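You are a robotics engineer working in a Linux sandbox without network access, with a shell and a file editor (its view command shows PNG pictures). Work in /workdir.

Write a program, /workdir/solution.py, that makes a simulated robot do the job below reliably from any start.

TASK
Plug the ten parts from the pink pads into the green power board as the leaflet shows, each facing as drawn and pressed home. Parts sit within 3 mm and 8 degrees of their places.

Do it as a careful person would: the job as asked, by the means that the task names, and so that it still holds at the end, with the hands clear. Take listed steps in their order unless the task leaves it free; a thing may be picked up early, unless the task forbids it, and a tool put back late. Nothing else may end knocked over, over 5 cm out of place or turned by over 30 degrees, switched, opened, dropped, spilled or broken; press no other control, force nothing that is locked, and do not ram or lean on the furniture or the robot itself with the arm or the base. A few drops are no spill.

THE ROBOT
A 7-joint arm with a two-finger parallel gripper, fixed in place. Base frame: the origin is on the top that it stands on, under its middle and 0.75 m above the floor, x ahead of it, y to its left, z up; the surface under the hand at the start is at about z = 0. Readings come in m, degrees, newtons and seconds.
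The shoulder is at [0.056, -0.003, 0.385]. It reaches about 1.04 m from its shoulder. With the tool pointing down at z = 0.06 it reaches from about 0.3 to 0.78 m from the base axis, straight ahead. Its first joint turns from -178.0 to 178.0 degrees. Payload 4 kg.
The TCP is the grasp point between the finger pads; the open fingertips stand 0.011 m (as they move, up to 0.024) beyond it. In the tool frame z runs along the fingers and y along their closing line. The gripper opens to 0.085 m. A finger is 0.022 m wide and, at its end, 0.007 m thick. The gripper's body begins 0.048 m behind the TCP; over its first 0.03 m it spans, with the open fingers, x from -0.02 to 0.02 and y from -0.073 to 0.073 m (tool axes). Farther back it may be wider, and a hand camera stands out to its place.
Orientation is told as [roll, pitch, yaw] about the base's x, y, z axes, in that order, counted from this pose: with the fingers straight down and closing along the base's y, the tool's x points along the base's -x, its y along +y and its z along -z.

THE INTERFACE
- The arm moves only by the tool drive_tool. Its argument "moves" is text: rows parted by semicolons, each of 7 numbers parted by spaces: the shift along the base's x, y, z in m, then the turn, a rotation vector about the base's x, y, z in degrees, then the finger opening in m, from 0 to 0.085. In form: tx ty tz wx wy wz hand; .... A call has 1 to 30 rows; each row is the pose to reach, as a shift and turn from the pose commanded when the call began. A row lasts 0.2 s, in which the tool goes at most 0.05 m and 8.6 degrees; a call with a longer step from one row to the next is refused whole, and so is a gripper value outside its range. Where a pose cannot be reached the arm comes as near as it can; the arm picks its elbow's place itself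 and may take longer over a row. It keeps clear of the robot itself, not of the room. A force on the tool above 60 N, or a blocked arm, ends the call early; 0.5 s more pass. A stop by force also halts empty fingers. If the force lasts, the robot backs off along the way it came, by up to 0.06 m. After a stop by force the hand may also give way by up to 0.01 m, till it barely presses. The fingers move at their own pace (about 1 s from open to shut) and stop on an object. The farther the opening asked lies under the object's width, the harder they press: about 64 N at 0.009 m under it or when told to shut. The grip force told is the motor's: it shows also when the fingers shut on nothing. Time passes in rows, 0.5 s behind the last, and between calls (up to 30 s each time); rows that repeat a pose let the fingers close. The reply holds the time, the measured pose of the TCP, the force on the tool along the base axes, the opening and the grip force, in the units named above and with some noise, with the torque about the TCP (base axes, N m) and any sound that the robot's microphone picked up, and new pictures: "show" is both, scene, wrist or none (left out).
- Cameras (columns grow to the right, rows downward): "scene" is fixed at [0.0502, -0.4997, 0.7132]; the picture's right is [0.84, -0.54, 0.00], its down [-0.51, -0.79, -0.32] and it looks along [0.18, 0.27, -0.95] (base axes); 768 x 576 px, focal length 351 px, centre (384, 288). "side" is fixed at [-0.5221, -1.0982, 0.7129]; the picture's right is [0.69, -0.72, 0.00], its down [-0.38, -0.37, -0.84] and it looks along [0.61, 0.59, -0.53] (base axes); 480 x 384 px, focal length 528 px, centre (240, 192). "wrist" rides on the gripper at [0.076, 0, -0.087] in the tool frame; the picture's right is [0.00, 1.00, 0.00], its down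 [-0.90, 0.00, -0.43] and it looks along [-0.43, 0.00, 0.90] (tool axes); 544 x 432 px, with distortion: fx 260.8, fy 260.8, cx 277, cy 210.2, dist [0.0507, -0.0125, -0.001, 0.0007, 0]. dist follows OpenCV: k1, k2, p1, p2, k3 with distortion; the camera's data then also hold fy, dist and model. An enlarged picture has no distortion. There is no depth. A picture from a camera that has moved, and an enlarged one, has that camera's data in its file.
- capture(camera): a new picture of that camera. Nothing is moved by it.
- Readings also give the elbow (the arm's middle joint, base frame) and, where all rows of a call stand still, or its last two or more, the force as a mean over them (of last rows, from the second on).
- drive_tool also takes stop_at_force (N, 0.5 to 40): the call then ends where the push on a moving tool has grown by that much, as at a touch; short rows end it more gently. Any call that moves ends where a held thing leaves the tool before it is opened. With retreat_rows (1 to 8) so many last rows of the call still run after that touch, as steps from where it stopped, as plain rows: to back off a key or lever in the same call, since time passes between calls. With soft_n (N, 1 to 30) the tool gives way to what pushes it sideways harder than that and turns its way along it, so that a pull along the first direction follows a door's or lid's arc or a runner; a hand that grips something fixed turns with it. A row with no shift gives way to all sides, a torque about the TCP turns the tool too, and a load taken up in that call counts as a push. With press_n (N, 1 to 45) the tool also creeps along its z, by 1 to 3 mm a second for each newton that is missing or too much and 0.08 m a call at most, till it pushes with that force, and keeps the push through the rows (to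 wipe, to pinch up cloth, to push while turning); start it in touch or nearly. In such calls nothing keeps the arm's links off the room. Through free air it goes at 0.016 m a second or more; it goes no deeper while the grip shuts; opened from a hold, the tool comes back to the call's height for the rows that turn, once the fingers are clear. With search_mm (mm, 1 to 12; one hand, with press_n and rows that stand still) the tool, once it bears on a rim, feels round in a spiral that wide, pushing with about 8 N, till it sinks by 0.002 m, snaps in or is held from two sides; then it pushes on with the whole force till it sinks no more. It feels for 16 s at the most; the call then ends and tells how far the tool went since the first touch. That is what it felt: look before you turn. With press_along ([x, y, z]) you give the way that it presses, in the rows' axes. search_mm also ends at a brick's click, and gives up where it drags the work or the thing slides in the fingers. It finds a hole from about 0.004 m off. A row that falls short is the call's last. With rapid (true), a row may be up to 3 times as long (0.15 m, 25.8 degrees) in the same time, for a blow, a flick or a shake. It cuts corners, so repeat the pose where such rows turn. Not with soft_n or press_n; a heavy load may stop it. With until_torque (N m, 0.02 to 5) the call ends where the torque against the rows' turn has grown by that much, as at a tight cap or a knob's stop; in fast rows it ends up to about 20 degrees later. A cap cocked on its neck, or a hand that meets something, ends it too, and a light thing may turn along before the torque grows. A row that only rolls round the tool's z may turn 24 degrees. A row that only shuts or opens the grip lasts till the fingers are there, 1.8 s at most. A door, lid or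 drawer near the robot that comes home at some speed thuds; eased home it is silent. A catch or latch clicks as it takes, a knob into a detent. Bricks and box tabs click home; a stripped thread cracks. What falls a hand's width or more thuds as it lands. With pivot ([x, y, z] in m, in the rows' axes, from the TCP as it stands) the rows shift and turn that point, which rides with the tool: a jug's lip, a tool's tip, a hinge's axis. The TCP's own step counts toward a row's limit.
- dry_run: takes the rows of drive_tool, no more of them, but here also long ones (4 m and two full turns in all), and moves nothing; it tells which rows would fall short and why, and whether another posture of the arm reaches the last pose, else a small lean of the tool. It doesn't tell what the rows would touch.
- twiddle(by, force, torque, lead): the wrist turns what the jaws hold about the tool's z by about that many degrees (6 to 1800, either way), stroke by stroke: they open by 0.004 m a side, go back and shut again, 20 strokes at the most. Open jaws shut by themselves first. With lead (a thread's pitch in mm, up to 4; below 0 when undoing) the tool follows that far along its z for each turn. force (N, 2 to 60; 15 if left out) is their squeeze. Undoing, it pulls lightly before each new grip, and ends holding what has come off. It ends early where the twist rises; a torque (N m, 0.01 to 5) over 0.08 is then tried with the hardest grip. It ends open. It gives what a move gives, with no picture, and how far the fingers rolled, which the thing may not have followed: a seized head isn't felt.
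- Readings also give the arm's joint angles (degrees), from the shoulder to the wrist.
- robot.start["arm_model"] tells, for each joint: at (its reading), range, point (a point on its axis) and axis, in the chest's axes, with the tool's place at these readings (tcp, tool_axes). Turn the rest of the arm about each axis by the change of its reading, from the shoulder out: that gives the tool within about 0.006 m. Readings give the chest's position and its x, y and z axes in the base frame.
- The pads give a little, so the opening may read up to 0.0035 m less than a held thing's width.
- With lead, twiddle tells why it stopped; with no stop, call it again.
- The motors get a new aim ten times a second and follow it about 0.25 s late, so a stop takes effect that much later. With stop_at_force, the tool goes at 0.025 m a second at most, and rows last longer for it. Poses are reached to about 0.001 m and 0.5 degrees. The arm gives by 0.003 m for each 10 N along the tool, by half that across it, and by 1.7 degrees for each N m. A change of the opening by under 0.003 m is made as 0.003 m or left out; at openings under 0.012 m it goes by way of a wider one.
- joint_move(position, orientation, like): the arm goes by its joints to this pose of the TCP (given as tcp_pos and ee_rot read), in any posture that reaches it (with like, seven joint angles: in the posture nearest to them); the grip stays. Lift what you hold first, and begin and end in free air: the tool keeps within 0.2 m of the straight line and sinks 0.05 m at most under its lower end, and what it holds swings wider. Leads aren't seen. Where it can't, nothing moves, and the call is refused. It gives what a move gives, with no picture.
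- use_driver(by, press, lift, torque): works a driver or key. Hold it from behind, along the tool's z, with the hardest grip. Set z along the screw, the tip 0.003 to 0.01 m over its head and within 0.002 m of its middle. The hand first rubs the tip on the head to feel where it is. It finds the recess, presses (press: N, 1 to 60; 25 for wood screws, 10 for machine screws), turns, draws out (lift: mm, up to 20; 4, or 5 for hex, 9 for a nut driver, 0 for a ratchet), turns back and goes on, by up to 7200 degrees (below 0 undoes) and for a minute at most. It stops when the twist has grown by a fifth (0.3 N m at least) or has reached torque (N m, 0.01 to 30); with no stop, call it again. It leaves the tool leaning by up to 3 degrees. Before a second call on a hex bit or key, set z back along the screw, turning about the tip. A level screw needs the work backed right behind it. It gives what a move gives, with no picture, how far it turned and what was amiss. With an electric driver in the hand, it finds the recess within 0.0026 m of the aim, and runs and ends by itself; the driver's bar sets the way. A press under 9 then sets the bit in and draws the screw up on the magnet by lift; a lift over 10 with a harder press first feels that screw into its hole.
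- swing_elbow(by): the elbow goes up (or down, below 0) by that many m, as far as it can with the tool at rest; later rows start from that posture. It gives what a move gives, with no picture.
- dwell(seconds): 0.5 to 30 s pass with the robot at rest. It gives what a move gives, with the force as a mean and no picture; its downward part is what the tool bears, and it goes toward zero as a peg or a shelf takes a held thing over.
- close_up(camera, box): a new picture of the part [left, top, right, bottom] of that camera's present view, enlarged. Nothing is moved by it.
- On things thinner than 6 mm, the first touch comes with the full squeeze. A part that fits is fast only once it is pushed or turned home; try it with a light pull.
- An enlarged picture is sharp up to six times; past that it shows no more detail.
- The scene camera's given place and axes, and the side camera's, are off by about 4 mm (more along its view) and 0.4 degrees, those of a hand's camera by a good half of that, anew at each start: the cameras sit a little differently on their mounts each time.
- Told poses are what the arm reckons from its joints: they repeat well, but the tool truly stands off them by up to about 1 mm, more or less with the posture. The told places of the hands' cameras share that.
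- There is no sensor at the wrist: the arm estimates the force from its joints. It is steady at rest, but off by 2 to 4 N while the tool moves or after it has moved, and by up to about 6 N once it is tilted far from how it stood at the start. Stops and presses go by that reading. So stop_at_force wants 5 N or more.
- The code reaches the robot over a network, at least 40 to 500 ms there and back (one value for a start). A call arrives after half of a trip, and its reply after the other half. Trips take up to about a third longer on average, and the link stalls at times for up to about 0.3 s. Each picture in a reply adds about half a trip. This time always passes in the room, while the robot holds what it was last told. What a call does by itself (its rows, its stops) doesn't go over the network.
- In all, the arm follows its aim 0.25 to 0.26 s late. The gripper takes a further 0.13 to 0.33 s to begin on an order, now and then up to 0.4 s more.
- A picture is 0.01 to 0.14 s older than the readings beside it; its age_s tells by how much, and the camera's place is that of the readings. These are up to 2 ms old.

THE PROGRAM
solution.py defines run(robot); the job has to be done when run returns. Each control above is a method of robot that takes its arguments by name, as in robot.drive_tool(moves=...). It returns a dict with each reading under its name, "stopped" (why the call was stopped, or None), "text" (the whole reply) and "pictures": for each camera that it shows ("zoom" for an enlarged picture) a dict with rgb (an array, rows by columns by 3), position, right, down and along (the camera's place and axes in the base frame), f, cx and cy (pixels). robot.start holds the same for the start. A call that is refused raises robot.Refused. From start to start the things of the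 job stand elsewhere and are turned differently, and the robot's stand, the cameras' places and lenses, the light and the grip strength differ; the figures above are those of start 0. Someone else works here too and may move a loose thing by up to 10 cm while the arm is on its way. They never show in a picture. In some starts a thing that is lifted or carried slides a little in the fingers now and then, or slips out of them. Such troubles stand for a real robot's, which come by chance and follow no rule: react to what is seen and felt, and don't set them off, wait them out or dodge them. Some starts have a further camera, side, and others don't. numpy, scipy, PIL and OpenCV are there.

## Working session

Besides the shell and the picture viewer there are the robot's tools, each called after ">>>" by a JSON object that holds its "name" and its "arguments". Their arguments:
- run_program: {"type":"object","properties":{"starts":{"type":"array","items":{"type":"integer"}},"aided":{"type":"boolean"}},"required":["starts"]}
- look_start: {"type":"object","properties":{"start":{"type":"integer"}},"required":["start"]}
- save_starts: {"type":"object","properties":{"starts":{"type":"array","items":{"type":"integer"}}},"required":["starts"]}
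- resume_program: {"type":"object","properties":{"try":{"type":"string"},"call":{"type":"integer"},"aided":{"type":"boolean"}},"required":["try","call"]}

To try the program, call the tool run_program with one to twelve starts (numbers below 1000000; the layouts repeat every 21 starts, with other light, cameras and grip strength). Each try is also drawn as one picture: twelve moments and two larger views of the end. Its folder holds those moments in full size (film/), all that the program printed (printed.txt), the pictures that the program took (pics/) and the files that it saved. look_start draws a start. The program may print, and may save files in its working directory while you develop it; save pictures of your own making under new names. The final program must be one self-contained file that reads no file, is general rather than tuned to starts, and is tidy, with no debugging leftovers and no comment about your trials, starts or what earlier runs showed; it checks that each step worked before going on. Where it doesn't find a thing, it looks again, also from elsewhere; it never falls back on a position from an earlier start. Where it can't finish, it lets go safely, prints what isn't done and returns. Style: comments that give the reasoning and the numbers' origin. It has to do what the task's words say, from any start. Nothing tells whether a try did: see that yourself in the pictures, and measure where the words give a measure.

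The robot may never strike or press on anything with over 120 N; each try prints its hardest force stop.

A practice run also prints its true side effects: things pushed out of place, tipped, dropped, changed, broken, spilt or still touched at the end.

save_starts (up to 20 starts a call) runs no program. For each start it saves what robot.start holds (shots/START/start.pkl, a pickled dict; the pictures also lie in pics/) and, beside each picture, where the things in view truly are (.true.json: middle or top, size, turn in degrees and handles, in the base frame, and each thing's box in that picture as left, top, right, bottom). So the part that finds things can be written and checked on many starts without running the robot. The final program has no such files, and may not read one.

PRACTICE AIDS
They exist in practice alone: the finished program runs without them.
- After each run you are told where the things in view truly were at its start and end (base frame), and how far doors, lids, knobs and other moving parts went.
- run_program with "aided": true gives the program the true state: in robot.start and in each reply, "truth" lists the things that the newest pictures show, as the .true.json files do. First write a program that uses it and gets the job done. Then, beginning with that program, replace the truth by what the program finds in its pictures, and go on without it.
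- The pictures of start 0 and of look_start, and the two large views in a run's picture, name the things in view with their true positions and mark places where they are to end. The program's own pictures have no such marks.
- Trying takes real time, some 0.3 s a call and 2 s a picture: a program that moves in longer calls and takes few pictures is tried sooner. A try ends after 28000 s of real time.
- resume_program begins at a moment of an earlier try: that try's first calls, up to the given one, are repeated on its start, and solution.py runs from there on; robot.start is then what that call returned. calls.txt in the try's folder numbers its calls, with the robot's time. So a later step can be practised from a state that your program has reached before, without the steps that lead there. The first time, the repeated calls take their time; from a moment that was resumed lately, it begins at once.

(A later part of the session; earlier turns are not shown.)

```bash
cd /workdir; cat > tab.py <<'E'
import json,sys,glob,pickle
import numpy as np
for s in map(int,sys.argv[1:]):
    st=pickle.load(open(f'shots/{s}/start.pkl','rb'))
    print('== start',s,st['tcp_pos'],st['ee_rot'],list(st['pictures']), st['pictures']['scene']['position'], st['pictures']['scene']['f'])
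    seen={}
    for c in ['scene','wrist','side']:
        try: t=json.load(open(f'shots/{s}/pics/000_{c}.true.json'))
        except: continue
        for x in t['things']:
            if 'size' in x: seen[(x['name'],tuple(x['centre']))]=x
    for k,x in seen.items():
        if any(w in k[0] for w in ['module','relay','fuse','plug','power','leaf','pad']):
            print('  %-20s'%x['name'],x['centre'],x['size'],x['yaw'],x['tilt'],x['foot_top_z'], [k for k in x if k not in ('name','centre','size','yaw','tilt','foot_top_z','box')])
E
python3 tab.py 0 1 2 3 4 5 6 7 8 9 10 11 12 13 14 15 16 17 18 19 20 21 22
```

```text
== start 0 [0.3157, -0.3839, 0.3161] [0.0, 0.0, 0.0] ['scene', 'wrist', 'side'] [ 0.0502 -0.4997  0.7132] 351.3
  power board          [0.026, -0.425, 0.016] [0.216, 0.138, 0.031] -94.0 0 [0.0, 0.031] []
  controller module    [0.083, -0.174, 0.018] [0.046, 0.018, 0.014] -93.0 0 [0.011, 0.025] []
  display module       [0.075, -0.248, 0.018] [0.034, 0.028, 0.014] -3.0 0 [0.011, 0.025] []
  driver module        [0.029, -0.162, 0.022] [0.02, 0.016, 0.021] -3.0 0 [0.011, 0.032] []
  driver module        [0.019, -0.245, 0.022] [0.02, 0.016, 0.021] -93.0 0 [0.011, 0.032] []
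  radio module         [-0.028, -0.201, 0.03] [0.02, 0.005, 0.038] -93.0 2 [0.011, 0.05] []
  relay                [0.04, -0.597, 0.025] [0.022, 0.015, 0.032] -4.0 0 [0.009, 0.041] []
  relay                [0.091, -0.685, 0.025] [0.022, 0.015, 0.032] -4.0 0 [0.009, 0.041] []
  red blade fuse       [0.037, -0.681, 0.02] [0.019, 0.005, 0.019] -94.0 0 [0.011, 0.03] []
  blue blade fuse      [0.125, -0.659, 0.008] [0.019, 0.005, 0.019] 47.0 106 [0.0, 0.015] []
  terminal plug        [0.027, -0.63, 0.013] [0.021, 0.013, 0.022] -9.0 90 [0.006, 0.019] []
== start 1 [0.4902, -0.1292, 0.2999] [0.0, 0.0, 0.0] ['scene', 'wrist', 'side'] [ 0.2201 -0.4994  0.5527] 276.8
  power board          [0.34, -0.269, 0.016] [0.216, 0.138, 0.031] -45.0 0 [0.0, 0.031] []
  controller module    [0.197, -0.06, 0.018] [0.046, 0.018, 0.014] -45.0 0 [0.011, 0.025] []
  display module       [0.288, -0.119, 0.012] [0.034, 0.028, 0.014] -156.0 41 [-0.006, 0.03] []
  driver module        [0.153, -0.092, 0.022] [0.02, 0.016, 0.021] 45.0 0 [0.011, 0.032] []
  driver module        [0.209, -0.186, 0.014] [0.02, 0.016, 0.021] -94.0 101 [0.004, 0.023] []
  radio module         [0.144, -0.16, 0.03] [0.02, 0.005, 0.038] -45.0 3 [0.011, 0.05] []
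  relay                [0.581, -0.383, 0.01] [0.022, 0.015, 0.032] 32.0 90 [0.0, 0.021] []
  relay                [0.553, -0.418, 0.025] [0.022, 0.015, 0.032] 45.0 0 [0.009, 0.041] []
  red blade fuse       [0.515, -0.457, 0.02] [0.019, 0.005, 0.019] -45.0 0 [0.011, 0.03] []
  blue blade fuse      [0.416, -0.37, 0.002] [0.019, 0.005, 0.019] 54.0 87 [-0.001, 0.005] []
  terminal plug        [0.47, -0.532, 0.01] [0.021, 0.013, 0.022] 1.0 90 [0.0, 0.019] []
== start 2 [-0.0354, -0.4586, 0.2407] [-0.1, 0.0, 0.0] ['scene', 'wrist', 'side'] [ 0.3963 -0.6481  0.5502] 393.5
  power board          [0.042, -0.427, 0.016] [0.216, 0.138, 0.031] -92.0 0 [0.0, 0.031] []
  controller module    [0.097, -0.186, 0.018] [0.046, 0.018, 0.014] -92.0 0 [0.011, 0.025] []
  display module       [0.09, -0.26, 0.018] [0.034, 0.028, 0.014] -2.0 0 [0.011, 0.025] []
  driver module        [0.043, -0.175, 0.022] [0.02, 0.016, 0.021] -2.0 0 [0.011, 0.032] []
  driver module        [0.034, -0.259, 0.022] [0.02, 0.016, 0.021] -92.0 0 [0.011, 0.032] []
  radio module         [-0.013, -0.215, 0.03] [0.02, 0.005, 0.038] -92.0 2 [0.011, 0.05] []
  relay                [0.043, -0.567, 0.013] [0.022, 0.015, 0.032] 135.0 102 [0.0, 0.025] []
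  relay                [0.106, -0.689, 0.025] [0.022, 0.015, 0.032] -1.0 0 [0.009, 0.041] []
  red blade fuse       [0.052, -0.688, 0.02] [0.019, 0.005, 0.019] -91.0 0 [0.011, 0.03] []
  blue blade fuse      [0.108, -0.579, 0.008] [0.019, 0.005, 0.019] -1.0 87 [0.005, 0.011] []
  terminal plug        [0.004, -0.733, 0.009] [0.021, 0.013, 0.022] 124.0 81 [-0.001, 0.02] []
  relay pad            [0.057, -0.646, 0.009] [0.15, 0.16, 0.017] -91.0 0 [0.0, 0.017] []
  module pad           [0.044, -0.217, 0.011] [0.15, 0.16, 0.023] -92.0 0 [0.0, 0.023] []
== start 3 [0.109, -0.4469, 0.3196] [-0.1, 0.0, -0.1] ['scene', 'wrist', 'side'] [ 0.3992 -0.6497  0.5532] 365.1
  power board          [0.057, -0.43, 0.016] [0.216, 0.138, 0.031] -99.0 0 [0.0, 0.031] []
  controller module    [0.099, -0.184, 0.018] [0.046, 0.018, 0.014] -96.0 0 [0.011, 0.025] []
  display module       [0.121, -0.279, 0.01] [0.034, 0.028, 0.014] 94.0 15 [-0.001, 0.02] []
  driver module        [0.046, -0.17, 0.022] [0.02, 0.016, 0.021] -6.0 0 [0.011, 0.032] []
  driver module        [0.031, -0.253, 0.022] [0.02, 0.016, 0.021] -96.0 0 [0.011, 0.032] []
  radio module         [-0.013, -0.206, 0.03] [0.02, 0.005, 0.038] -96.0 3 [0.011, 0.05] []
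  relay                [0.032, -0.578, 0.014] [0.022, 0.015, 0.032] -12.0 90 [0.006, 0.021] []
  relay                [0.095, -0.687, 0.025] [0.022, 0.015, 0.032] 0.0 0 [0.009, 0.041] []
  red blade fuse       [0.041, -0.687, 0.02] [0.019, 0.005, 0.019] -90.0 0 [0.011, 0.03] []
  blue blade fuse      [0.129, -0.685, 0.007] [0.019, 0.005, 0.019] 47.0 103 [0.0, 0.014] []
  terminal plug        [-0.009, -0.684, 0.013] [0.021, 0.013, 0.022] 105.0 90 [0.006, 0.019] []
== start 4 [-0.0592, -0.4935, 0.2562] [0.0, 0.0, 0.1] ['scene', 'wrist', 'side'] [ 0.2194 -0.4999  0.553 ] 374.4
  power board          [0.018, -0.434, 0.016] [0.216, 0.138, 0.031] -89.0 0 [0.0, 0.031] []
  controller module    [0.064, -0.172, 0.018] [0.046, 0.018, 0.014] -86.0 0 [0.011, 0.025] []
  display module       [0.065, -0.247, 0.018] [0.034, 0.028, 0.014] 4.0 0 [0.011, 0.025] []
  driver module        [0.009, -0.167, 0.022] [0.02, 0.016, 0.021] 4.0 0 [0.011, 0.032] []
  driver module        [0.009, -0.251, 0.022] [0.02, 0.016, 0.021] -86.0 0 [0.011, 0.032] []
  radio module         [-0.042, -0.212, 0.03] [0.02, 0.005, 0.038] -86.0 2 [0.011, 0.05] []
  relay                [0.126, -0.731, 0.012] [0.022, 0.015, 0.032] -29.0 106 [0.0, 0.023] []
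  relay                [0.093, -0.686, 0.025] [0.022, 0.015, 0.032] -1.0 0 [0.009, 0.041] []
  red blade fuse       [0.039, -0.684, 0.02] [0.019, 0.005, 0.019] -91.0 0 [0.011, 0.03] []
  blue blade fuse      [-0.026, -0.71, 0.008] [0.019, 0.005, 0.019] 68.0 87 [0.005, 0.011] []
  terminal plug        [0.035, -0.616, 0.013] [0.021, 0.013, 0.022] -97.0 90 [0.006, 0.019] []
  relay pad            [0.044, -0.642, 0.009] [0.15, 0.16, 0.017] -91.0 0 [0.0, 0.017] []
  module pad           [0.014, -0.208, 0.011] [0.15, 0.16, 0.023] -86.0 0 [0.0, 0.023] []
== start 5 [-0.0815, -0.4528, 0.2614] [0.0, 0.0, 0.1] ['scene', 'wrist', 'side'] [ 0.3994 -0.4995  0.7132] 321.5
  power board          [0.07, -0.418, 0.016] [0.216, 0.138, 0.031] -91.0 0 [0.0, 0.031] []
  controller module    [0.099, -0.175, 0.018] [0.046, 0.018, 0.014] -93.0 0 [0.011, 0.025] []
  display module       [0.09, -0.249, 0.018] [0.034, 0.028, 0.014] -3.0 0 [0.011, 0.025] []
  driver module        [0.045, -0.162, 0.022] [0.02, 0.016, 0.021] -3.0 0 [0.011, 0.032] []
  driver module        [0.034, -0.246, 0.022] [0.02, 0.016, 0.021] -93.0 0 [0.011, 0.032] []
  radio module         [-0.012, -0.201, 0.03] [0.02, 0.005, 0.038] -93.0 2 [0.011, 0.05] []
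  relay                [-0.001, -0.66, 0.014] [0.022, 0.015, 0.032] -131.0 90 [0.006, 0.021] []
  relay                [0.103, -0.668, 0.025] [0.022, 0.015, 0.032] 0.0 0 [0.009, 0.041] []
  red blade fuse       [0.049, -0.668, 0.02] [0.019, 0.005, 0.019] -90.0 0 [0.011, 0.03] []
  blue blade fuse      [0.065, -0.7, 0.008] [0.019, 0.005, 0.019] 73.0 87 [0.005, 0.011] []
  terminal plug        [0.01, -0.564, 0.013] [0.021, 0.013, 0.022] 86.0 90 [0.006, 0.019] []
  relay pad            [0.053, -0.626, 0.009] [0.15, 0.16, 0.017] -90.0 0 [0.0, 0.017] []
  module pad           [0.045, -0.205, 0.011] [0.15, 0.16, 0.023] -93.0 0 [0.0, 0.023] []
== start 6 [0.3935, -0.3529, 0.3345] [0.0, 0.0, 0.0] ['scene', 'wrist', 'side'] [ 0.3994 -0.6494  0.7131] 293.6
  power board          [0.05, -0.43, 0.016] [0.216, 0.138, 0.031] -90.0 0 [0.0, 0.031] []
  controller module    [0.081, -0.174, 0.018] [0.046, 0.018, 0.014] -87.0 0 [0.011, 0.025] []
  display module       [0.119, -0.264, 0.01] [0.034, 0.028, 0.014] -106.0 15 [-0.001, 0.02] []
  driver module        [0.026, -0.168, 0.022] [0.02, 0.016, 0.021] 3.0 0 [0.011, 0.032] []
  driver module        [0.025, -0.252, 0.022] [0.02, 0.016, 0.021] -87.0 0 [0.011, 0.032] []
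  radio module         [-0.026, -0.213, 0.03] [0.02, 0.005, 0.038] -87.0 3 [0.011, 0.05] []
  relay                [0.037, -0.571, 0.014] [0.022, 0.015, 0.032] -5.0 90 [0.006, 0.021] []
  relay                [0.095, -0.687, 0.025] [0.022, 0.015, 0.032] 0.0 0 [0.009, 0.041] []
  red blade fuse       [0.041, -0.687, 0.02] [0.019, 0.005, 0.019] -90.0 0 [0.011, 0.03] []
  blue blade fuse      [0.15, -0.714, 0.002] [0.019, 0.005, 0.019] -74.0 87 [-0.001, 0.005] []
  terminal plug        [0.037, -0.732, 0.007] [0.021, 0.013, 0.022] 179.0 90 [0.0, 0.013] []
== start 7 [0.5042, -0.0045, 0.3184] [0.0, -0.1, 0.0] ['scene', 'wrist', 'side'] [ 0.2208 -0.6495  0.7129] 334.2
  power board          [0.337, -0.287, 0.016] [0.216, 0.138, 0.031] -48.0 0 [0.0, 0.031] []
  controller module    [0.197, -0.06, 0.018] [0.046, 0.018, 0.014] -45.0 0 [0.011, 0.025] []
  display module       [0.249, -0.143, 0.015] [0.034, 0.028, 0.014] -138.0 6 [0.005, 0.024] []
  driver module        [0.153, -0.092, 0.022] [0.02, 0.016, 0.021] 45.0 0 [0.011, 0.032] []
  driver module        [0.284, -0.111, 0.014] [0.02, 0.016, 0.021] 46.0 101 [0.004, 0.023] []
  radio module         [0.144, -0.16, 0.03] [0.02, 0.005, 0.038] -45.0 3 [0.011, 0.05] []
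  relay                [0.534, -0.342, 0.011] [0.022, 0.015, 0.032] 94.0 99 [0.0, 0.023] []
  relay                [0.553, -0.419, 0.025] [0.022, 0.015, 0.032] 45.0 0 [0.009, 0.041] []
  red blade fuse       [0.515, -0.457, 0.02] [0.019, 0.005, 0.019] -45.0 0 [0.011, 0.03] []
  blue blade fuse      [0.612, -0.428, 0.002] [0.019, 0.005, 0.019] -57.0 87 [-0.001, 0.005] []
  terminal plug        [0.424, -0.455, 0.013] [0.021, 0.013, 0.022] 164.0 90 [0.006, 0.019] []
== start 8 [-0.2143, -0.4067, 0.2756] [0.0, 0.0, 0.0] ['scene', 'wrist', 'side'] [ 0.2195 -0.4996  0.5517] 288.2
  power board          [0.028, -0.424, 0.016] [0.216, 0.138, 0.031] -96.0 0 [0.0, 0.031] []
  controller module    [0.115, -0.17, 0.018] [0.046, 0.018, 0.014] -91.0 0 [0.011, 0.025] []
  display module       [0.11, -0.245, 0.018] [0.034, 0.028, 0.014] -1.0 0 [0.011, 0.025] []
  driver module        [0.061, -0.16, 0.022] [0.02, 0.016, 0.021] -1.0 0 [0.011, 0.032] []
  driver module        [0.036, -0.265, 0.014] [0.02, 0.016, 0.021] -44.0 101 [0.004, 0.023] []
  radio module         [0.006, -0.201, 0.03] [0.02, 0.005, 0.038] -91.0 3 [0.011, 0.05] []
  relay                [0.02, -0.577, 0.014] [0.022, 0.015, 0.032] 20.0 90 [0.006, 0.021] []
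  relay                [0.108, -0.688, 0.025] [0.022, 0.015, 0.032] -1.0 0 [0.009, 0.041] []
  red blade fuse       [0.054, -0.687, 0.02] [0.019, 0.005, 0.019] -91.0 0 [0.011, 0.03] []
  blue blade fuse      [0.021, -0.61, 0.008] [0.019, 0.005, 0.019] 173.0 87 [0.005, 0.011] []
  terminal plug        [0.027, -0.688, 0.013] [0.021, 0.013, 0.022] -45.0 90 [0.006, 0.019] []
  module pad           [0.063, -0.202, 0.011] [0.15, 0.16, 0.023] -91.0 0 [0.0, 0.023] []
== start 9 [-0.2202, -0.4042, 0.3322] [-0.2, 0.0, -0.2] ['scene', 'wrist', 'side'] [ 0.2192 -0.4998  0.5531] 304.7
  power board          [0.066, -0.431, 0.016] [0.216, 0.138, 0.031] -92.0 0 [0.0, 0.031] []
  controller module    [0.088, -0.17, 0.018] [0.046, 0.018, 0.014] -85.0 0 [0.011, 0.025] []
  display module       [0.113, -0.275, 0.012] [0.034, 0.028, 0.014] 127.0 45 [-0.006, 0.031] []
  driver module        [0.033, -0.165, 0.022] [0.02, 0.016, 0.021] 5.0 0 [0.011, 0.032] []
  driver module        [0.035, -0.25, 0.022] [0.02, 0.016, 0.021] -85.0 0 [0.011, 0.032] []
  radio module         [-0.018, -0.213, 0.03] [0.02, 0.005, 0.038] -85.0 3 [0.011, 0.05] []
  relay                [0.068, -0.601, 0.014] [0.022, 0.015, 0.032] 0.0 90 [0.006, 0.021] []
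  relay                [0.095, -0.687, 0.025] [0.022, 0.015, 0.032] 0.0 0 [0.009, 0.041] []
  red blade fuse       [0.041, -0.687, 0.02] [0.019, 0.005, 0.019] -90.0 0 [0.011, 0.03] []
  blue blade fuse      [0.105, -0.572, 0.008] [0.019, 0.005, 0.019] 24.0 87 [0.005, 0.011] []
  terminal plug        [-0.014, -0.597, 0.013] [0.021, 0.013, 0.022] 144.0 90 [0.006, 0.019] []
== start 10 [0.2395, -0.4874, 0.2825] [0.1, 0.1, 0.0] ['scene', 'wrist', 'side'] [ 0.0498 -0.6495  0.713 ] 297.1
  power board          [0.067, -0.421, 0.016] [0.216, 0.138, 0.031] -84.0 0 [0.0, 0.031] []
  controller module    [0.086, -0.176, 0.018] [0.046, 0.018, 0.014] -92.0 0 [0.011, 0.025] []
  display module       [0.08, -0.251, 0.018] [0.034, 0.028, 0.014] -2.0 0 [0.011, 0.025] []
  driver module        [0.033, -0.165, 0.022] [0.02, 0.016, 0.021] -2.0 0 [0.011, 0.032] []
  driver module        [0.024, -0.248, 0.022] [0.02, 0.016, 0.021] -92.0 0 [0.011, 0.032] []
  relay                [0.021, -0.647, 0.014] [0.022, 0.015, 0.032] 147.0 90 [0.006, 0.021] []
  relay                [0.102, -0.684, 0.025] [0.022, 0.015, 0.032] -4.0 0 [0.009, 0.041] []
  blue blade fuse      [-0.031, -0.682, 0.007] [0.019, 0.005, 0.019] -92.0 118 [0.0, 0.014] []
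  terminal plug        [0.034, -0.567, 0.013] [0.021, 0.013, 0.022] -167.0 90 [0.006, 0.019] []
== start 11 [0.0224, -0.4592, 0.3411] [0.0, 0.0, 0.0] ['scene', 'wrist', 'side'] [ 0.3992 -0.4996  0.5532] 311.6
  power board          [0.062, -0.439, 0.016] [0.216, 0.138, 0.031] -94.0 0 [0.0, 0.031] []
  controller module    [0.093, -0.178, 0.018] [0.046, 0.018, 0.014] -97.0 0 [0.011, 0.025] []
  display module       [0.08, -0.252, 0.018] [0.034, 0.028, 0.014] -7.0 0 [0.011, 0.025] []
  driver module        [0.04, -0.163, 0.022] [0.02, 0.016, 0.021] -7.0 0 [0.011, 0.032] []
  driver module        [0.025, -0.246, 0.022] [0.02, 0.016, 0.021] -97.0 0 [0.011, 0.032] []
  radio module         [-0.019, -0.198, 0.03] [0.02, 0.005, 0.038] -97.0 2 [0.011, 0.05] []
  relay                [0.121, -0.601, 0.014] [0.022, 0.015, 0.032] -99.0 90 [0.006, 0.021] []
  relay                [0.095, -0.687, 0.025] [0.022, 0.015, 0.032] 0.0 0 [0.009, 0.041] []
  red blade fuse       [0.041, -0.687, 0.02] [0.019, 0.005, 0.019] -90.0 0 [0.011, 0.03] []
  blue blade fuse      [-0.024, -0.661, 0.008] [0.019, 0.005, 0.019] 1.0 87 [0.005, 0.011] []
  terminal plug        [-0.002, -0.696, 0.013] [0.021, 0.013, 0.022] 40.0 90 [0.006, 0.019] []
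  relay pad            [0.045, -0.645, 0.009] [0.15, 0.16, 0.017] -90.0 0 [0.0, 0.017] []
  module pad           [0.037, -0.205, 0.011] [0.15, 0.16, 0.023] -97.0 0 [0.0, 0.023] []
== start 12 [-0.089, -0.4512, 0.2927] [0.0, 0.0, -0.1] ['scene', 'wrist', 'side'] [ 0.2198 -0.6494  0.713 ] 337.2
  power board          [0.064, -0.42, 0.016] [0.216, 0.138, 0.031] -86.0 0 [0.0, 0.031] []
  controller module    [0.076, -0.172, 0.018] [0.046, 0.018, 0.014] -85.0 0 [0.011, 0.025] []
  display module       [0.079, -0.246, 0.018] [0.034, 0.028, 0.014] 5.0 0 [0.011, 0.025] []
  driver module        [0.021, -0.168, 0.022] [0.02, 0.016, 0.021] 5.0 0 [0.011, 0.032] []
  driver module        [0.023, -0.252, 0.022] [0.02, 0.016, 0.021] -85.0 0 [0.011, 0.032] []
  radio module         [-0.029, -0.215, 0.03] [0.02, 0.005, 0.038] -85.0 2 [0.011, 0.05] []
  relay                [-0.018, -0.577, 0.014] [0.022, 0.015, 0.032] 73.0 90 [0.006, 0.021] []
  relay                [0.107, -0.687, 0.025] [0.022, 0.015, 0.032] 1.0 0 [0.009, 0.041] []
  red blade fuse       [0.053, -0.688, 0.02] [0.019, 0.005, 0.019] -89.0 0 [0.011, 0.03] []
  blue blade fuse      [0.026, -0.686, 0.008] [0.019, 0.005, 0.019] -155.0 87 [0.005, 0.011] []
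  terminal plug        [0.096, -0.558, 0.008] [0.021, 0.013, 0.022] 161.0 97 [0.0, 0.016] []
  relay pad            [0.056, -0.646, 0.009] [0.15, 0.16, 0.017] -89.0 0 [0.0, 0.017] []
  module pad           [0.027, -0.209, 0.011] [0.15, 0.16, 0.023] -85.0 0 [0.0, 0.023] []
== start 13 [-0.2134, -0.4076, 0.2639] [0.0, 0.0, 0.0] ['scene', 'wrist', 'side'] [ 0.3992 -0.4997  0.5532] 321.8
  power board          [0.062, -0.433, 0.016] [0.216, 0.138, 0.031] -86.0 0 [0.0, 0.031] []
  controller module    [0.081, -0.184, 0.018] [0.046, 0.018, 0.014] -85.0 0 [0.011, 0.025] []
  display module       [0.084, -0.259, 0.018] [0.034, 0.028, 0.014] 5.0 0 [0.011, 0.025] []
  driver module        [0.027, -0.179, 0.022] [0.02, 0.016, 0.021] 5.0 0 [0.011, 0.032] []
  driver module        [0.028, -0.264, 0.022] [0.02, 0.016, 0.021] -85.0 0 [0.011, 0.032] []
  radio module         [-0.024, -0.226, 0.03] [0.02, 0.005, 0.038] -85.0 2 [0.011, 0.05] []
  relay                [0.129, -0.64, 0.013] [0.022, 0.015, 0.032] 142.0 100 [0.0, 0.025] []
  relay                [0.095, -0.687, 0.025] [0.022, 0.015, 0.032] 0.0 0 [0.009, 0.041] []
  red blade fuse       [0.041, -0.687, 0.02] [0.019, 0.005, 0.019] -90.0 0 [0.011, 0.03] []
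  blue blade fuse      [0.003, -0.723, 0.007] [0.019, 0.005, 0.019] -3.0 118 [0.0, 0.014] []
  terminal plug        [0.129, -0.727, 0.008] [0.021, 0.013, 0.022] 8.0 98 [0.0, 0.016] []
  module pad           [0.032, -0.221, 0.011] [0.15, 0.16, 0.023] -85.0 0 [0.0, 0.023] []
  relay pad            [0.045, -0.645, 0.009] [0.15, 0.16, 0.017] -90.0 0 [0.0, 0.017] []
== start 14 [0.2388, -0.4026, 0.2816] [0.0, 0.0, 0.0] ['scene', 'wrist', 'side'] [ 0.2195 -0.6495  0.553 ] 294.4
  power board          [0.043, -0.432, 0.016] [0.216, 0.138, 0.031] -94.0 0 [0.0, 0.031] []
  controller module    [0.074, -0.175, 0.018] [0.046, 0.018, 0.014] -87.0 0 [0.011, 0.025] []
  display module       [0.073, -0.25, 0.018] [0.034, 0.028, 0.014] 3.0 0 [0.011, 0.025] []
  driver module        [0.019, -0.168, 0.022] [0.02, 0.016, 0.021] 3.0 0 [0.011, 0.032] []
  driver module        [0.017, -0.253, 0.022] [0.02, 0.016, 0.021] -87.0 0 [0.011, 0.032] []
  radio module         [-0.033, -0.213, 0.03] [0.02, 0.005, 0.038] -87.0 2 [0.011, 0.05] []
  relay                [0.126, -0.631, 0.014] [0.022, 0.015, 0.032] -69.0 90 [0.006, 0.021] []
  relay                [0.093, -0.685, 0.025] [0.022, 0.015, 0.032] -2.0 0 [0.009, 0.041] []
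  red blade fuse       [0.039, -0.683, 0.02] [0.019, 0.005, 0.019] -92.0 0 [0.011, 0.03] []
  blue blade fuse      [0.121, -0.72, 0.008] [0.019, 0.005, 0.019] -4.0 126 [0.0, 0.016] []
  terminal plug        [0.058, -0.721, 0.011] [0.021, 0.013, 0.022] 24.0 109 [0.0, 0.023] []
== start 15 [0.0736, -0.4238, 0.2566] [0.1, 0.0, -0.1] ['scene', 'wrist', 'side'] [ 0.3998 -0.4997  0.7129] 290.4
  power board          [0.05, -0.43, 0.016] [0.216, 0.138, 0.031] -90.0 0 [0.0, 0.031] []
  controller module    [0.076, -0.168, 0.018] [0.046, 0.018, 0.014] -84.0 0 [0.011, 0.025] []
  display module       [0.117, -0.259, 0.01] [0.034, 0.028, 0.014] -48.0 15 [-0.001, 0.02] []
  driver module        [0.022, -0.165, 0.022] [0.02, 0.016, 0.021] 6.0 0 [0.011, 0.032] []
  driver module        [0.025, -0.249, 0.022] [0.02, 0.016, 0.021] -84.0 0 [0.011, 0.032] []
  radio module         [-0.029, -0.212, 0.03] [0.02, 0.005, 0.038] -84.0 3 [0.011, 0.05] []
  relay                [0.074, -0.56, 0.01] [0.022, 0.015, 0.032] 175.0 98 [0.0, 0.019] []
  relay                [0.095, -0.687, 0.025] [0.022, 0.015, 0.032] 0.0 0 [0.009, 0.041] []
  red blade fuse       [0.041, -0.687, 0.02] [0.019, 0.005, 0.019] -90.0 0 [0.011, 0.03] []
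  blue blade fuse      [-0.02, -0.667, 0.008] [0.019, 0.005, 0.019] 149.0 87 [0.005, 0.011] []
  terminal plug        [0.035, -0.729, 0.01] [0.021, 0.013, 0.022] 90.0 90 [0.0, 0.02] []
== start 16 [-0.0215, -0.4966, 0.2523] [0.1, 0.0, 0.0] ['scene', 'wrist', 'side'] [ 0.3991 -0.6498  0.7132] 342.4
  power board          [0.032, -0.463, 0.016] [0.216, 0.138, 0.031] -7.0 0 [0.0, 0.031] []
  controller module    [0.072, -0.202, 0.018] [0.046, 0.018, 0.014] -86.0 0 [0.011, 0.025] []
  display module       [0.073, -0.277, 0.018] [0.034, 0.028, 0.014] 4.0 0 [0.011, 0.025] []
  driver module        [0.018, -0.196, 0.022] [0.02, 0.016, 0.021] 4.0 0 [0.011, 0.032] []
  driver module        [0.017, -0.281, 0.022] [0.02, 0.016, 0.021] -86.0 0 [0.011, 0.032] []
  radio module         [-0.034, -0.242, 0.03] [0.02, 0.005, 0.038] -86.0 2 [0.011, 0.05] []
  relay                [0.086, -0.733, 0.011] [0.022, 0.015, 0.032] 115.0 84 [-0.001, 0.022] []
  relay                [0.095, -0.687, 0.025] [0.022, 0.015, 0.032] 0.0 0 [0.009, 0.041] []
  red blade fuse       [0.041, -0.687, 0.02] [0.019, 0.005, 0.019] -90.0 0 [0.011, 0.03] []
  blue blade fuse      [0.13, -0.647, 0.006] [0.019, 0.005, 0.019] -2.0 86 [-0.001, 0.013] []
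  terminal plug        [0.019, -0.634, 0.013] [0.021, 0.013, 0.022] 27.0 90 [0.006, 0.019] []
  relay pad            [0.045, -0.645, 0.009] [0.15, 0.16, 0.017] -90.0 0 [0.0, 0.017] []
  module pad           [0.023, -0.238, 0.011] [0.15, 0.16, 0.023] -86.0 0 [0.0, 0.023] []
== start 17 [0.2635, -0.3769, 0.3439] [0.0, 0.0, 0.1] ['scene', 'wrist', 'side'] [ 0.0505 -0.6498  0.713 ] 383.6
  power board          [0.043, -0.429, 0.016] [0.216, 0.138, 0.031] -94.0 0 [0.0, 0.031] []
  controller module    [0.089, -0.182, 0.018] [0.046, 0.018, 0.014] -99.0 0 [0.011, 0.025] []
  display module       [0.08, -0.288, 0.012] [0.034, 0.028, 0.014] 137.0 32 [-0.005, 0.029] []
  driver module        [0.037, -0.165, 0.022] [0.02, 0.016, 0.021] -9.0 0 [0.011, 0.032] []
  driver module        [0.018, -0.247, 0.022] [0.02, 0.016, 0.021] -99.0 0 [0.011, 0.032] []
  radio module         [-0.024, -0.198, 0.03] [0.02, 0.005, 0.038] -99.0 3 [0.011, 0.05] []
  relay                [0.141, -0.594, 0.008] [0.022, 0.015, 0.032] -176.0 90 [0.0, 0.015] []
  relay                [0.095, -0.687, 0.025] [0.022, 0.015, 0.032] 0.0 0 [0.009, 0.041] []
  red blade fuse       [0.041, -0.687, 0.02] [0.019, 0.005, 0.019] -90.0 0 [0.011, 0.03] []
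  blue blade fuse      [-0.022, -0.568, 0.007] [0.019, 0.005, 0.019] 102.0 92 [0.0, 0.015] []
  terminal plug        [0.138, -0.637, 0.007] [0.021, 0.013, 0.022] 26.0 90 [0.0, 0.013] []
== start 18 [-0.1311, -0.4405, 0.2806] [0.0, 0.0, 0.1] ['scene', 'wrist', 'side'] [ 0.2197 -0.6493  0.5531] 307.0
  power board          [0.032, -0.408, 0.016] [0.216, 0.138, 0.031] -177.0 0 [0.0, 0.031] []
  controller module    [0.1, -0.19, 0.018] [0.046, 0.018, 0.014] -92.0 0 [0.011, 0.025] []
  display module       [0.093, -0.265, 0.018] [0.034, 0.028, 0.014] -2.0 0 [0.011, 0.025] []
  driver module        [0.046, -0.179, 0.022] [0.02, 0.016, 0.021] -2.0 0 [0.011, 0.032] []
  driver module        [0.037, -0.263, 0.022] [0.02, 0.016, 0.021] -92.0 0 [0.011, 0.032] []
  radio module         [-0.01, -0.219, 0.03] [0.02, 0.005, 0.038] -92.0 2 [0.011, 0.05] []
  relay                [0.07, -0.557, 0.009] [0.022, 0.015, 0.032] -179.0 97 [0.0, 0.019] []
  relay                [0.112, -0.686, 0.025] [0.022, 0.015, 0.032] -2.0 0 [0.009, 0.041] []
  red blade fuse       [0.058, -0.684, 0.02] [0.019, 0.005, 0.019] -92.0 0 [0.011, 0.03] []
  blue blade fuse      [0.003, -0.673, 0.008] [0.019, 0.005, 0.019] -50.0 87 [0.005, 0.011] []
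  terminal plug        [0.009, -0.707, 0.013] [0.021, 0.013, 0.022] 169.0 90 [0.006, 0.019] []
  relay pad            [0.064, -0.642, 0.009] [0.15, 0.16, 0.017] -92.0 0 [0.0, 0.017] []
  module pad           [0.047, -0.221, 0.011] [0.15, 0.16, 0.023] -92.0 0 [0.0, 0.023] []
== start 19 [0.1484, -0.4001, 0.2762] [0.0, 0.0, 0.0] ['scene', 'wrist', 'side'] [ 0.3994 -0.6494  0.5531] 384.2
  power board          [0.033, -0.42, 0.016] [0.216, 0.138, 0.031] -93.0 0 [0.0, 0.031] []
  controller module    [0.076, -0.183, 0.018] [0.046, 0.018, 0.014] -89.0 0 [0.011, 0.025] []
  display module       [0.074, -0.258, 0.018] [0.034, 0.028, 0.014] 1.0 0 [0.011, 0.025] []
  driver module        [0.022, -0.175, 0.022] [0.02, 0.016, 0.021] 1.0 0 [0.011, 0.032] []
  driver module        [0.018, -0.259, 0.022] [0.02, 0.016, 0.021] -89.0 0 [0.011, 0.032] []
  radio module         [-0.032, -0.217, 0.03] [0.02, 0.005, 0.038] -89.0 2 [0.011, 0.05] []
  relay                [0.031, -0.642, 0.014] [0.022, 0.015, 0.032] -103.0 90 [0.006, 0.021] []
  relay                [0.094, -0.684, 0.025] [0.022, 0.015, 0.032] -5.0 0 [0.009, 0.041] []
  red blade fuse       [0.04, -0.68, 0.02] [0.019, 0.005, 0.019] -95.0 0 [0.011, 0.03] []
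  blue blade fuse      [0.002, -0.578, 0.008] [0.019, 0.005, 0.019] 93.0 87 [0.005, 0.011] []
  terminal plug        [0.136, -0.656, 0.01] [0.021, 0.013, 0.022] 1.0 90 [0.0, 0.019] []
== start 20 [0.3583, -0.4084, 0.2694] [0.0, 0.0, 0.0] ['scene', 'wrist', 'side'] [ 0.0503 -0.4995  0.713 ] 272.5
  power board          [0.037, -0.422, 0.016] [0.216, 0.138, 0.031] -93.0 0 [0.0, 0.031] []
  controller module    [0.11, -0.164, 0.018] [0.046, 0.018, 0.014] -87.0 0 [0.011, 0.025] []
  display module       [0.11, -0.239, 0.018] [0.034, 0.028, 0.014] 3.0 0 [0.011, 0.025] []
  driver module        [0.055, -0.158, 0.022] [0.02, 0.016, 0.021] 3.0 0 [0.011, 0.032] []
  driver module        [0.054, -0.242, 0.022] [0.02, 0.016, 0.021] -87.0 0 [0.011, 0.032] []
  relay                [0.041, -0.576, 0.014] [0.022, 0.015, 0.032] 127.0 90 [0.006, 0.021] []
  relay                [0.102, -0.676, 0.025] [0.022, 0.015, 0.032] 5.0 0 [0.009, 0.041] []
  red blade fuse       [0.048, -0.681, 0.02] [0.019, 0.005, 0.019] -85.0 0 [0.011, 0.03] []
  blue blade fuse      [0.119, -0.706, 0.008] [0.019, 0.005, 0.019] 89.0 87 [0.005, 0.011] []
  terminal plug        [0.077, -0.565, 0.013] [0.021, 0.013, 0.022] 46.0 90 [0.006, 0.019] []
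== start 21 [0.1642, -0.5179, 0.2655] [0.0, 0.0, -0.1] ['scene', 'wrist', 'side'] [ 0.0502 -0.6498  0.7132] 338.3
  power board          [0.026, -0.425, 0.016] [0.216, 0.138, 0.031] -94.0 0 [0.0, 0.031] []
  controller module    [0.083, -0.174, 0.018] [0.046, 0.018, 0.014] -93.0 0 [0.011, 0.025] []
  display module       [0.075, -0.248, 0.018] [0.034, 0.028, 0.014] -3.0 0 [0.011, 0.025] []
  driver module        [0.029, -0.162, 0.022] [0.02, 0.016, 0.021] -3.0 0 [0.011, 0.032] []
  driver module        [0.019, -0.245, 0.022] [0.02, 0.016, 0.021] -93.0 0 [0.011, 0.032] []
  radio module         [-0.028, -0.201, 0.03] [0.02, 0.005, 0.038] -93.0 2 [0.011, 0.05] []
  relay                [0.04, -0.597, 0.025] [0.022, 0.015, 0.032] -4.0 0 [0.009, 0.041] []
  relay                [0.091, -0.685, 0.025] [0.022, 0.015, 0.032] -4.0 0 [0.009, 0.041] []
  red blade fuse       [0.037, -0.681, 0.02] [0.019, 0.005, 0.019] -94.0 0 [0.011, 0.03] []
  blue blade fuse      [0.125, -0.659, 0.008] [0.019, 0.005, 0.019] 47.0 106 [0.0, 0.015] []
  terminal plug        [0.027, -0.63, 0.013] [0.021, 0.013, 0.022] -9.0 90 [0.006, 0.019] []
== start 22 [0.3004, -0.2922, 0.3243] [-0.1, -0.1, -0.1] ['scene', 'wrist', 'side'] [0.0506 0.4991 0.5532] 316.0
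  power board          [0.34, -0.269, 0.016] [0.216, 0.138, 0.031] -45.0 0 [0.0, 0.031] []
  controller module    [0.197, -0.06, 0.018] [0.046, 0.018, 0.014] -45.0 0 [0.011, 0.025] []
  display module       [0.288, -0.119, 0.012] [0.034, 0.028, 0.014] -156.0 41 [-0.006, 0.03] []
  driver module        [0.153, -0.092, 0.022] [0.02, 0.016, 0.021] 45.0 0 [0.011, 0.032] []
  driver module        [0.209, -0.186, 0.014] [0.02, 0.016, 0.021] -94.0 101 [0.004, 0.023] []
  radio module         [0.144, -0.16, 0.03] [0.02, 0.005, 0.038] -45.0 3 [0.011, 0.05] []
  relay                [0.581, -0.383, 0.01] [0.022, 0.015, 0.032] 32.0 90 [0.0, 0.021] []
  relay                [0.553, -0.418, 0.025] [0.022, 0.015, 0.032] 45.0 0 [0.009, 0.041] []
  red blade fuse       [0.515, -0.457, 0.02] [0.019, 0.005, 0.019] -45.0 0 [0.011, 0.03] []
  blue blade fuse      [0.416, -0.37, 0.002] [0.019, 0.005, 0.019] 54.0 87 [-0.001, 0.005] []
  terminal plug        [0.47, -0.532, 0.01] [0.021, 0.013, 0.022] 1.0 90 [0.0, 0.019] []
  module pad           [0.184, -0.12, 0.011] [0.15, 0.16, 0.023] -45.0 0 [0.0, 0.023] []
  relay pad            [0.488, -0.424, 0.009] [0.15, 0.16, 0.017] -45.0 0 [0.0, 0.017] []
```

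```bash
cd /workdir; python3 -c "
from PIL import Image
ims=[Image.open(f'shots/{s}/pics/000_scene.png').resize((512,384)) for s in range(12)]
W=Image.new('RGB',(512*4,384*3))
for i,m in enumerate(ims): W.paste(m,(512*(i%4),384*(i//4)))
W.save('pics/m1.png')
ims=[Image.open(f'shots/{s}/pics/000_side.png') for s in range(12)]
W=Image.new('RGB',(480*4,384*3))
for i,m in enumerate(ims): W.paste(m,(480*(i%4),384*(i//4)))
W.save('pics/m2.png')
import pickle
for s in range(40):
    st=pickle.load(open(f'shots/{s}/start.pkl','rb'))
    p=st['pictures']
    print(s,st['tcp_pos'],list(p),p['scene']['position'],p['scene']['along'],p['scene']['f'],p['wrist']['f'],p['wrist']['rgb'].shape,p['scene']['rgb'].shape, st['arm_model']['point'][0])
"
```

```text
0 [0.3157, -0.3839, 0.3161] ['scene', 'wrist', 'side'] [ 0.0502 -0.4997  0.7132] [ 0.1759  0.2726 -0.9459] 351.3 260.8 (432, 544, 3) (576, 768, 3) [0.06, 0.0, -0.1283]
1 [0.4902, -0.1292, 0.2999] ['scene', 'wrist', 'side'] [ 0.2201 -0.4994  0.5527] [ 0.0587  0.5479 -0.8345] 276.8 260.8 (432, 544, 3) (576, 768, 3) [0.06, 0.0, -0.1283]
2 [-0.0354, -0.4586, 0.2407] ['scene', 'wrist', 'side'] [ 0.3963 -0.6481  0.5502] [-0.6379  0.3415 -0.6903] 393.5 260.8 (432, 544, 3) (576, 768, 3) [0.06, 0.0, -0.1283]
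3 [0.109, -0.4469, 0.3196] ['scene', 'wrist', 'side'] [ 0.3992 -0.6497  0.5532] [-0.6534  0.2561 -0.7124] 365.1 260.8 (432, 544, 3) (576, 768, 3) [0.06, 0.0, -0.1283]
4 [-0.0592, -0.4935, 0.2562] ['scene', 'wrist', 'side'] [ 0.2194 -0.4999  0.553 ] [-0.4847  0.113  -0.8674] 374.4 260.8 (432, 544, 3) (576, 768, 3) [0.06, 0.0, -0.1283]
5 [-0.0815, -0.4528, 0.2614] ['scene', 'wrist', 'side'] [ 0.3994 -0.4995  0.7132] [-0.5108  0.449  -0.7331] 321.5 260.8 (432, 544, 3) (576, 768, 3) [0.06, 0.0, -0.1283]
6 [0.3935, -0.3529, 0.3345] ['scene', 'wrist', 'side'] [ 0.3994 -0.6494  0.7131] [-0.4702  0.4245 -0.7738] 293.6 260.8 (432, 544, 3) (576, 768, 3) [0.06, 0.0, -0.1283]
7 [0.5042, -0.0045, 0.3184] ['scene', 'wrist', 'side'] [ 0.2208 -0.6495  0.7129] [ 0.6197  0.4027 -0.6737] 334.2 260.8 (432, 544, 3) (576, 768, 3) [0.06, 0.0, -0.1283]
8 [-0.2143, -0.4067, 0.2756] ['scene', 'wrist', 'side'] [ 0.2195 -0.4996  0.5517] [-0.4119  0.3483 -0.842 ] 288.2 260.8 (432, 544, 3) (576, 768, 3) [0.06, 0.0, -0.1283]
9 [-0.2202, -0.4042, 0.3322] ['scene', 'wrist', 'side'] [ 0.2192 -0.4998  0.5531] [-0.6328  0.2049 -0.7467] 304.7 260.8 (432, 544, 3) (576, 768, 3) [0.06, 0.0, -0.1283]
10 [0.2395, -0.4874, 0.2825] ['scene', 'wrist', 'side'] [ 0.0498 -0.6495  0.713 ] [-0.1444  0.3713 -0.9172] 297.1 260.8 (432, 544, 3) (576, 768, 3) [0.06, 0.0, -0.1283]
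11 [0.0224, -0.4592, 0.3411] ['scene', 'wrist', 'side'] [ 0.3992 -0.4996  0.5532] [-0.6559  0.3657 -0.6604] 311.6 260.8 (432, 544, 3) (576, 768, 3) [0.06, 0.0, -0.1283]
12 [-0.089, -0.4512, 0.2927] ['scene', 'wrist', 'side'] [ 0.2198 -0.6494  0.713 ] [-0.2214  0.4588 -0.8605] 337.2 260.8 (432, 544, 3) (576, 768, 3) [0.06, 0.0, -0.1283]
13 [-0.2134, -0.4076, 0.2639] ['scene', 'wrist', 'side'] [ 0.3992 -0.4997  0.5532] [-0.6056  0.2934 -0.7397] 321.8 260.8 (432, 544, 3) (576, 768, 3) [0.06, 0.0, -0.1283]
14 [0.2388, -0.4026, 0.2816] ['scene', 'wrist', 'side'] [ 0.2195 -0.6495  0.553 ] [-0.367   0.3559 -0.8594] 294.4 260.8 (432, 544, 3) (576, 768, 3) [0.06, 0.0, -0.1283]
15 [0.0736, -0.4238, 0.2566] ['scene', 'wrist', 'side'] [ 0.3998 -0.4997  0.7129] [-0.2123  0.2057 -0.9553] 290.4 260.8 (432, 544, 3) (576, 768, 3) [0.06, 0.0, -0.1283]
16 [-0.0215, -0.4966, 0.2523] ['scene', 'wrist', 'side'] [ 0.3991 -0.6498  0.7132] [-0.6906  0.1756 -0.7016] 342.4 260.8 (432, 544, 3) (576, 768, 3) [0.06, 0.0, -0.1283]
17 [0.2635, -0.3769, 0.3439] ['scene', 'wrist', 'side'] [ 0.0505 -0.6498  0.713 ] [ 0.4074  0.2025 -0.8905] 383.6 260.8 (432, 544, 3) (576, 768, 3) [0.06, 0.0, -0.1283]
18 [-0.1311, -0.4405, 0.2806] ['scene', 'wrist', 'side'] [ 0.2197 -0.6493  0.5531] [-0.271   0.5359 -0.7996] 307.0 260.8 (432, 544, 3) (576, 768, 3) [0.06, 0.0, -0.1283]
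19 [0.1484, -0.4001, 0.2762] ['scene', 'wrist', 'side'] [ 0.3994 -0.6494  0.5531] [-0.4576  0.4512 -0.7662] 384.2 260.8 (432, 544, 3) (576, 768, 3) [0.06, 0.0, -0.1283]
20 [0.3583, -0.4084, 0.2694] ['scene', 'wrist', 'side'] [ 0.0503 -0.4995  0.713 ] [ 0.2846  0.3572 -0.8896] 272.5 260.8 (432, 544, 3) (576, 768, 3) [0.06, 0.0, -0.1283]
21 [0.1642, -0.5179, 0.2655] ['scene', 'wrist', 'side'] [ 0.0502 -0.6498  0.7132] [ 0.1407  0.1516 -0.9784] 338.3 260.8 (432, 544, 3) (576, 768, 3) [0.06, 0.0, -0.1283]
22 [0.3004, -0.2922, 0.3243] ['scene', 'wrist', 'side'] [0.0506 0.4991 0.5532] [ 0.4728 -0.7384 -0.4809] 316.0 260.8 (432, 544, 3) (576, 768, 3) [0.06, 0.0, -0.1283]
23 [0.1651, -0.4926, 0.3248] ['scene', 'wrist', 'side'] [ 0.3988 -0.4997  0.5532] [-0.7793  0.2283 -0.5836] 314.7 260.8 (432, 544, 3) (576, 768, 3) [0.06, 0.0, -0.1283]
24 [-0.0197, -0.4597, 0.2997] ['scene', 'wrist', 'side'] [ 0.3992 -0.5001  0.7131] [-0.6514 -0.1068 -0.7512] 375.5 260.8 (432, 544, 3) (576, 768, 3) [0.06, 0.0, -0.1283]
25 [-0.2631, -0.3773, 0.3262] ['scene', 'wrist', 'side'] [ 0.399  -0.4998  0.5533] [-0.785   0.134  -0.6048] 358.9 260.8 (432, 544, 3) (576, 768, 3) [0.06, 0.0, -0.1283]
26 [-0.0525, -0.4409, 0.2898] ['scene', 'wrist', 'side'] [ 0.2197 -0.5     0.7129] [-0.1999  0.0599 -0.978 ] 354.1 260.8 (432, 544, 3) (576, 768, 3) [0.06, 0.0, -0.1283]
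27 [0.0623, -0.4525, 0.2499] ['scene', 'wrist', 'side'] [ 0.3997 -0.5002  0.7129] [-0.2655 -0.1701 -0.949 ] 310.3 260.8 (432, 544, 3) (576, 768, 3) [0.06, 0.0, -0.1283]
28 [0.1121, -0.4703, 0.2629] ['scene', 'wrist', 'side'] [ 0.2202 -0.6494  0.5527] [ 0.1963  0.4509 -0.8707] 311.6 260.8 (432, 544, 3) (576, 768, 3) [0.06, 0.0, -0.1283]
29 [0.1758, -0.5132, 0.2927] ['scene', 'wrist', 'side'] [ 0.3994 -0.6494  0.5518] [-0.4736  0.4534 -0.755 ] 339.1 260.8 (432, 544, 3) (576, 768, 3) [0.06, 0.0, -0.1283]
30 [0.3316, -0.3616, 0.2899] ['scene', 'wrist', 'side'] [ 0.0502 -0.6494  0.553 ] [ 0.2421  0.4968 -0.8334] 282.9 260.8 (432, 544, 3) (576, 768, 3) [0.06, 0.0, -0.1283]
31 [0.1834, -0.3976, 0.2521] ['scene', 'wrist', 'side'] [ 0.2195 -0.6496  0.553 ] [-0.3906  0.2996 -0.8704] 395.6 260.8 (432, 544, 3) (576, 768, 3) [0.06, 0.0, -0.1283]
32 [0.087, -0.4478, 0.3065] ['scene', 'wrist', 'side'] [ 0.2196 -0.6495  0.553 ] [-0.2918  0.3919 -0.8725] 286.7 260.8 (432, 544, 3) (576, 768, 3) [0.06, 0.0, -0.1283]
33 [-0.0569, -0.4561, 0.28] ['scene', 'wrist', 'side'] [ 0.3992 -0.6496  0.7132] [-0.6458  0.2753 -0.7121] 371.0 260.8 (432, 544, 3) (576, 768, 3) [0.06, 0.0, -0.1283]
34 [0.3498, -0.4158, 0.2897] ['scene', 'wrist', 'side'] [ 0.0505 -0.4997  0.713 ] [ 0.3602  0.2631 -0.895 ] 258.8 260.8 (432, 544, 3) (576, 768, 3) [0.06, 0.0, -0.1283]
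35 [0.3302, -0.2879, 0.3237] ['scene', 'wrist', 'side'] [ 0.3995 -0.4995  0.5531] [-0.4207  0.4187 -0.8048] 327.2 260.8 (432, 544, 3) (576, 768, 3) [0.06, 0.0, -0.1283]
36 [0.2802, -0.4509, 0.3042] ['scene', 'wrist', 'side'] [ 0.0503 -0.6498  0.7129] [ 0.2483  0.2133 -0.9449] 339.4 260.8 (432, 544, 3) (576, 768, 3) [0.06, 0.0, -0.1283]
37 [-0.0302, -0.4404, 0.2762] ['scene', 'wrist', 'side'] [ 0.2197 -0.6495  0.713 ] [-0.2423  0.3823 -0.8917] 313.5 260.8 (432, 544, 3) (576, 768, 3) [0.06, 0.0, -0.1283]
38 [-0.0944, -0.4139, 0.2732] ['scene', 'wrist', 'side'] [ 0.3996 -0.6492  0.5532] [-0.3259  0.6774 -0.6594] 273.4 260.8 (432, 544, 3) (576, 768, 3) [0.06, 0.0, -0.1283]
39 [0.265, -0.3645, 0.2676] ['scene', 'wrist', 'side'] [ 0.0498 -0.6493  0.5531] [-0.1436  0.5351 -0.8325] 265.7 260.8 (432, 544, 3) (576, 768, 3) [0.06, 0.0, -0.1283]
```

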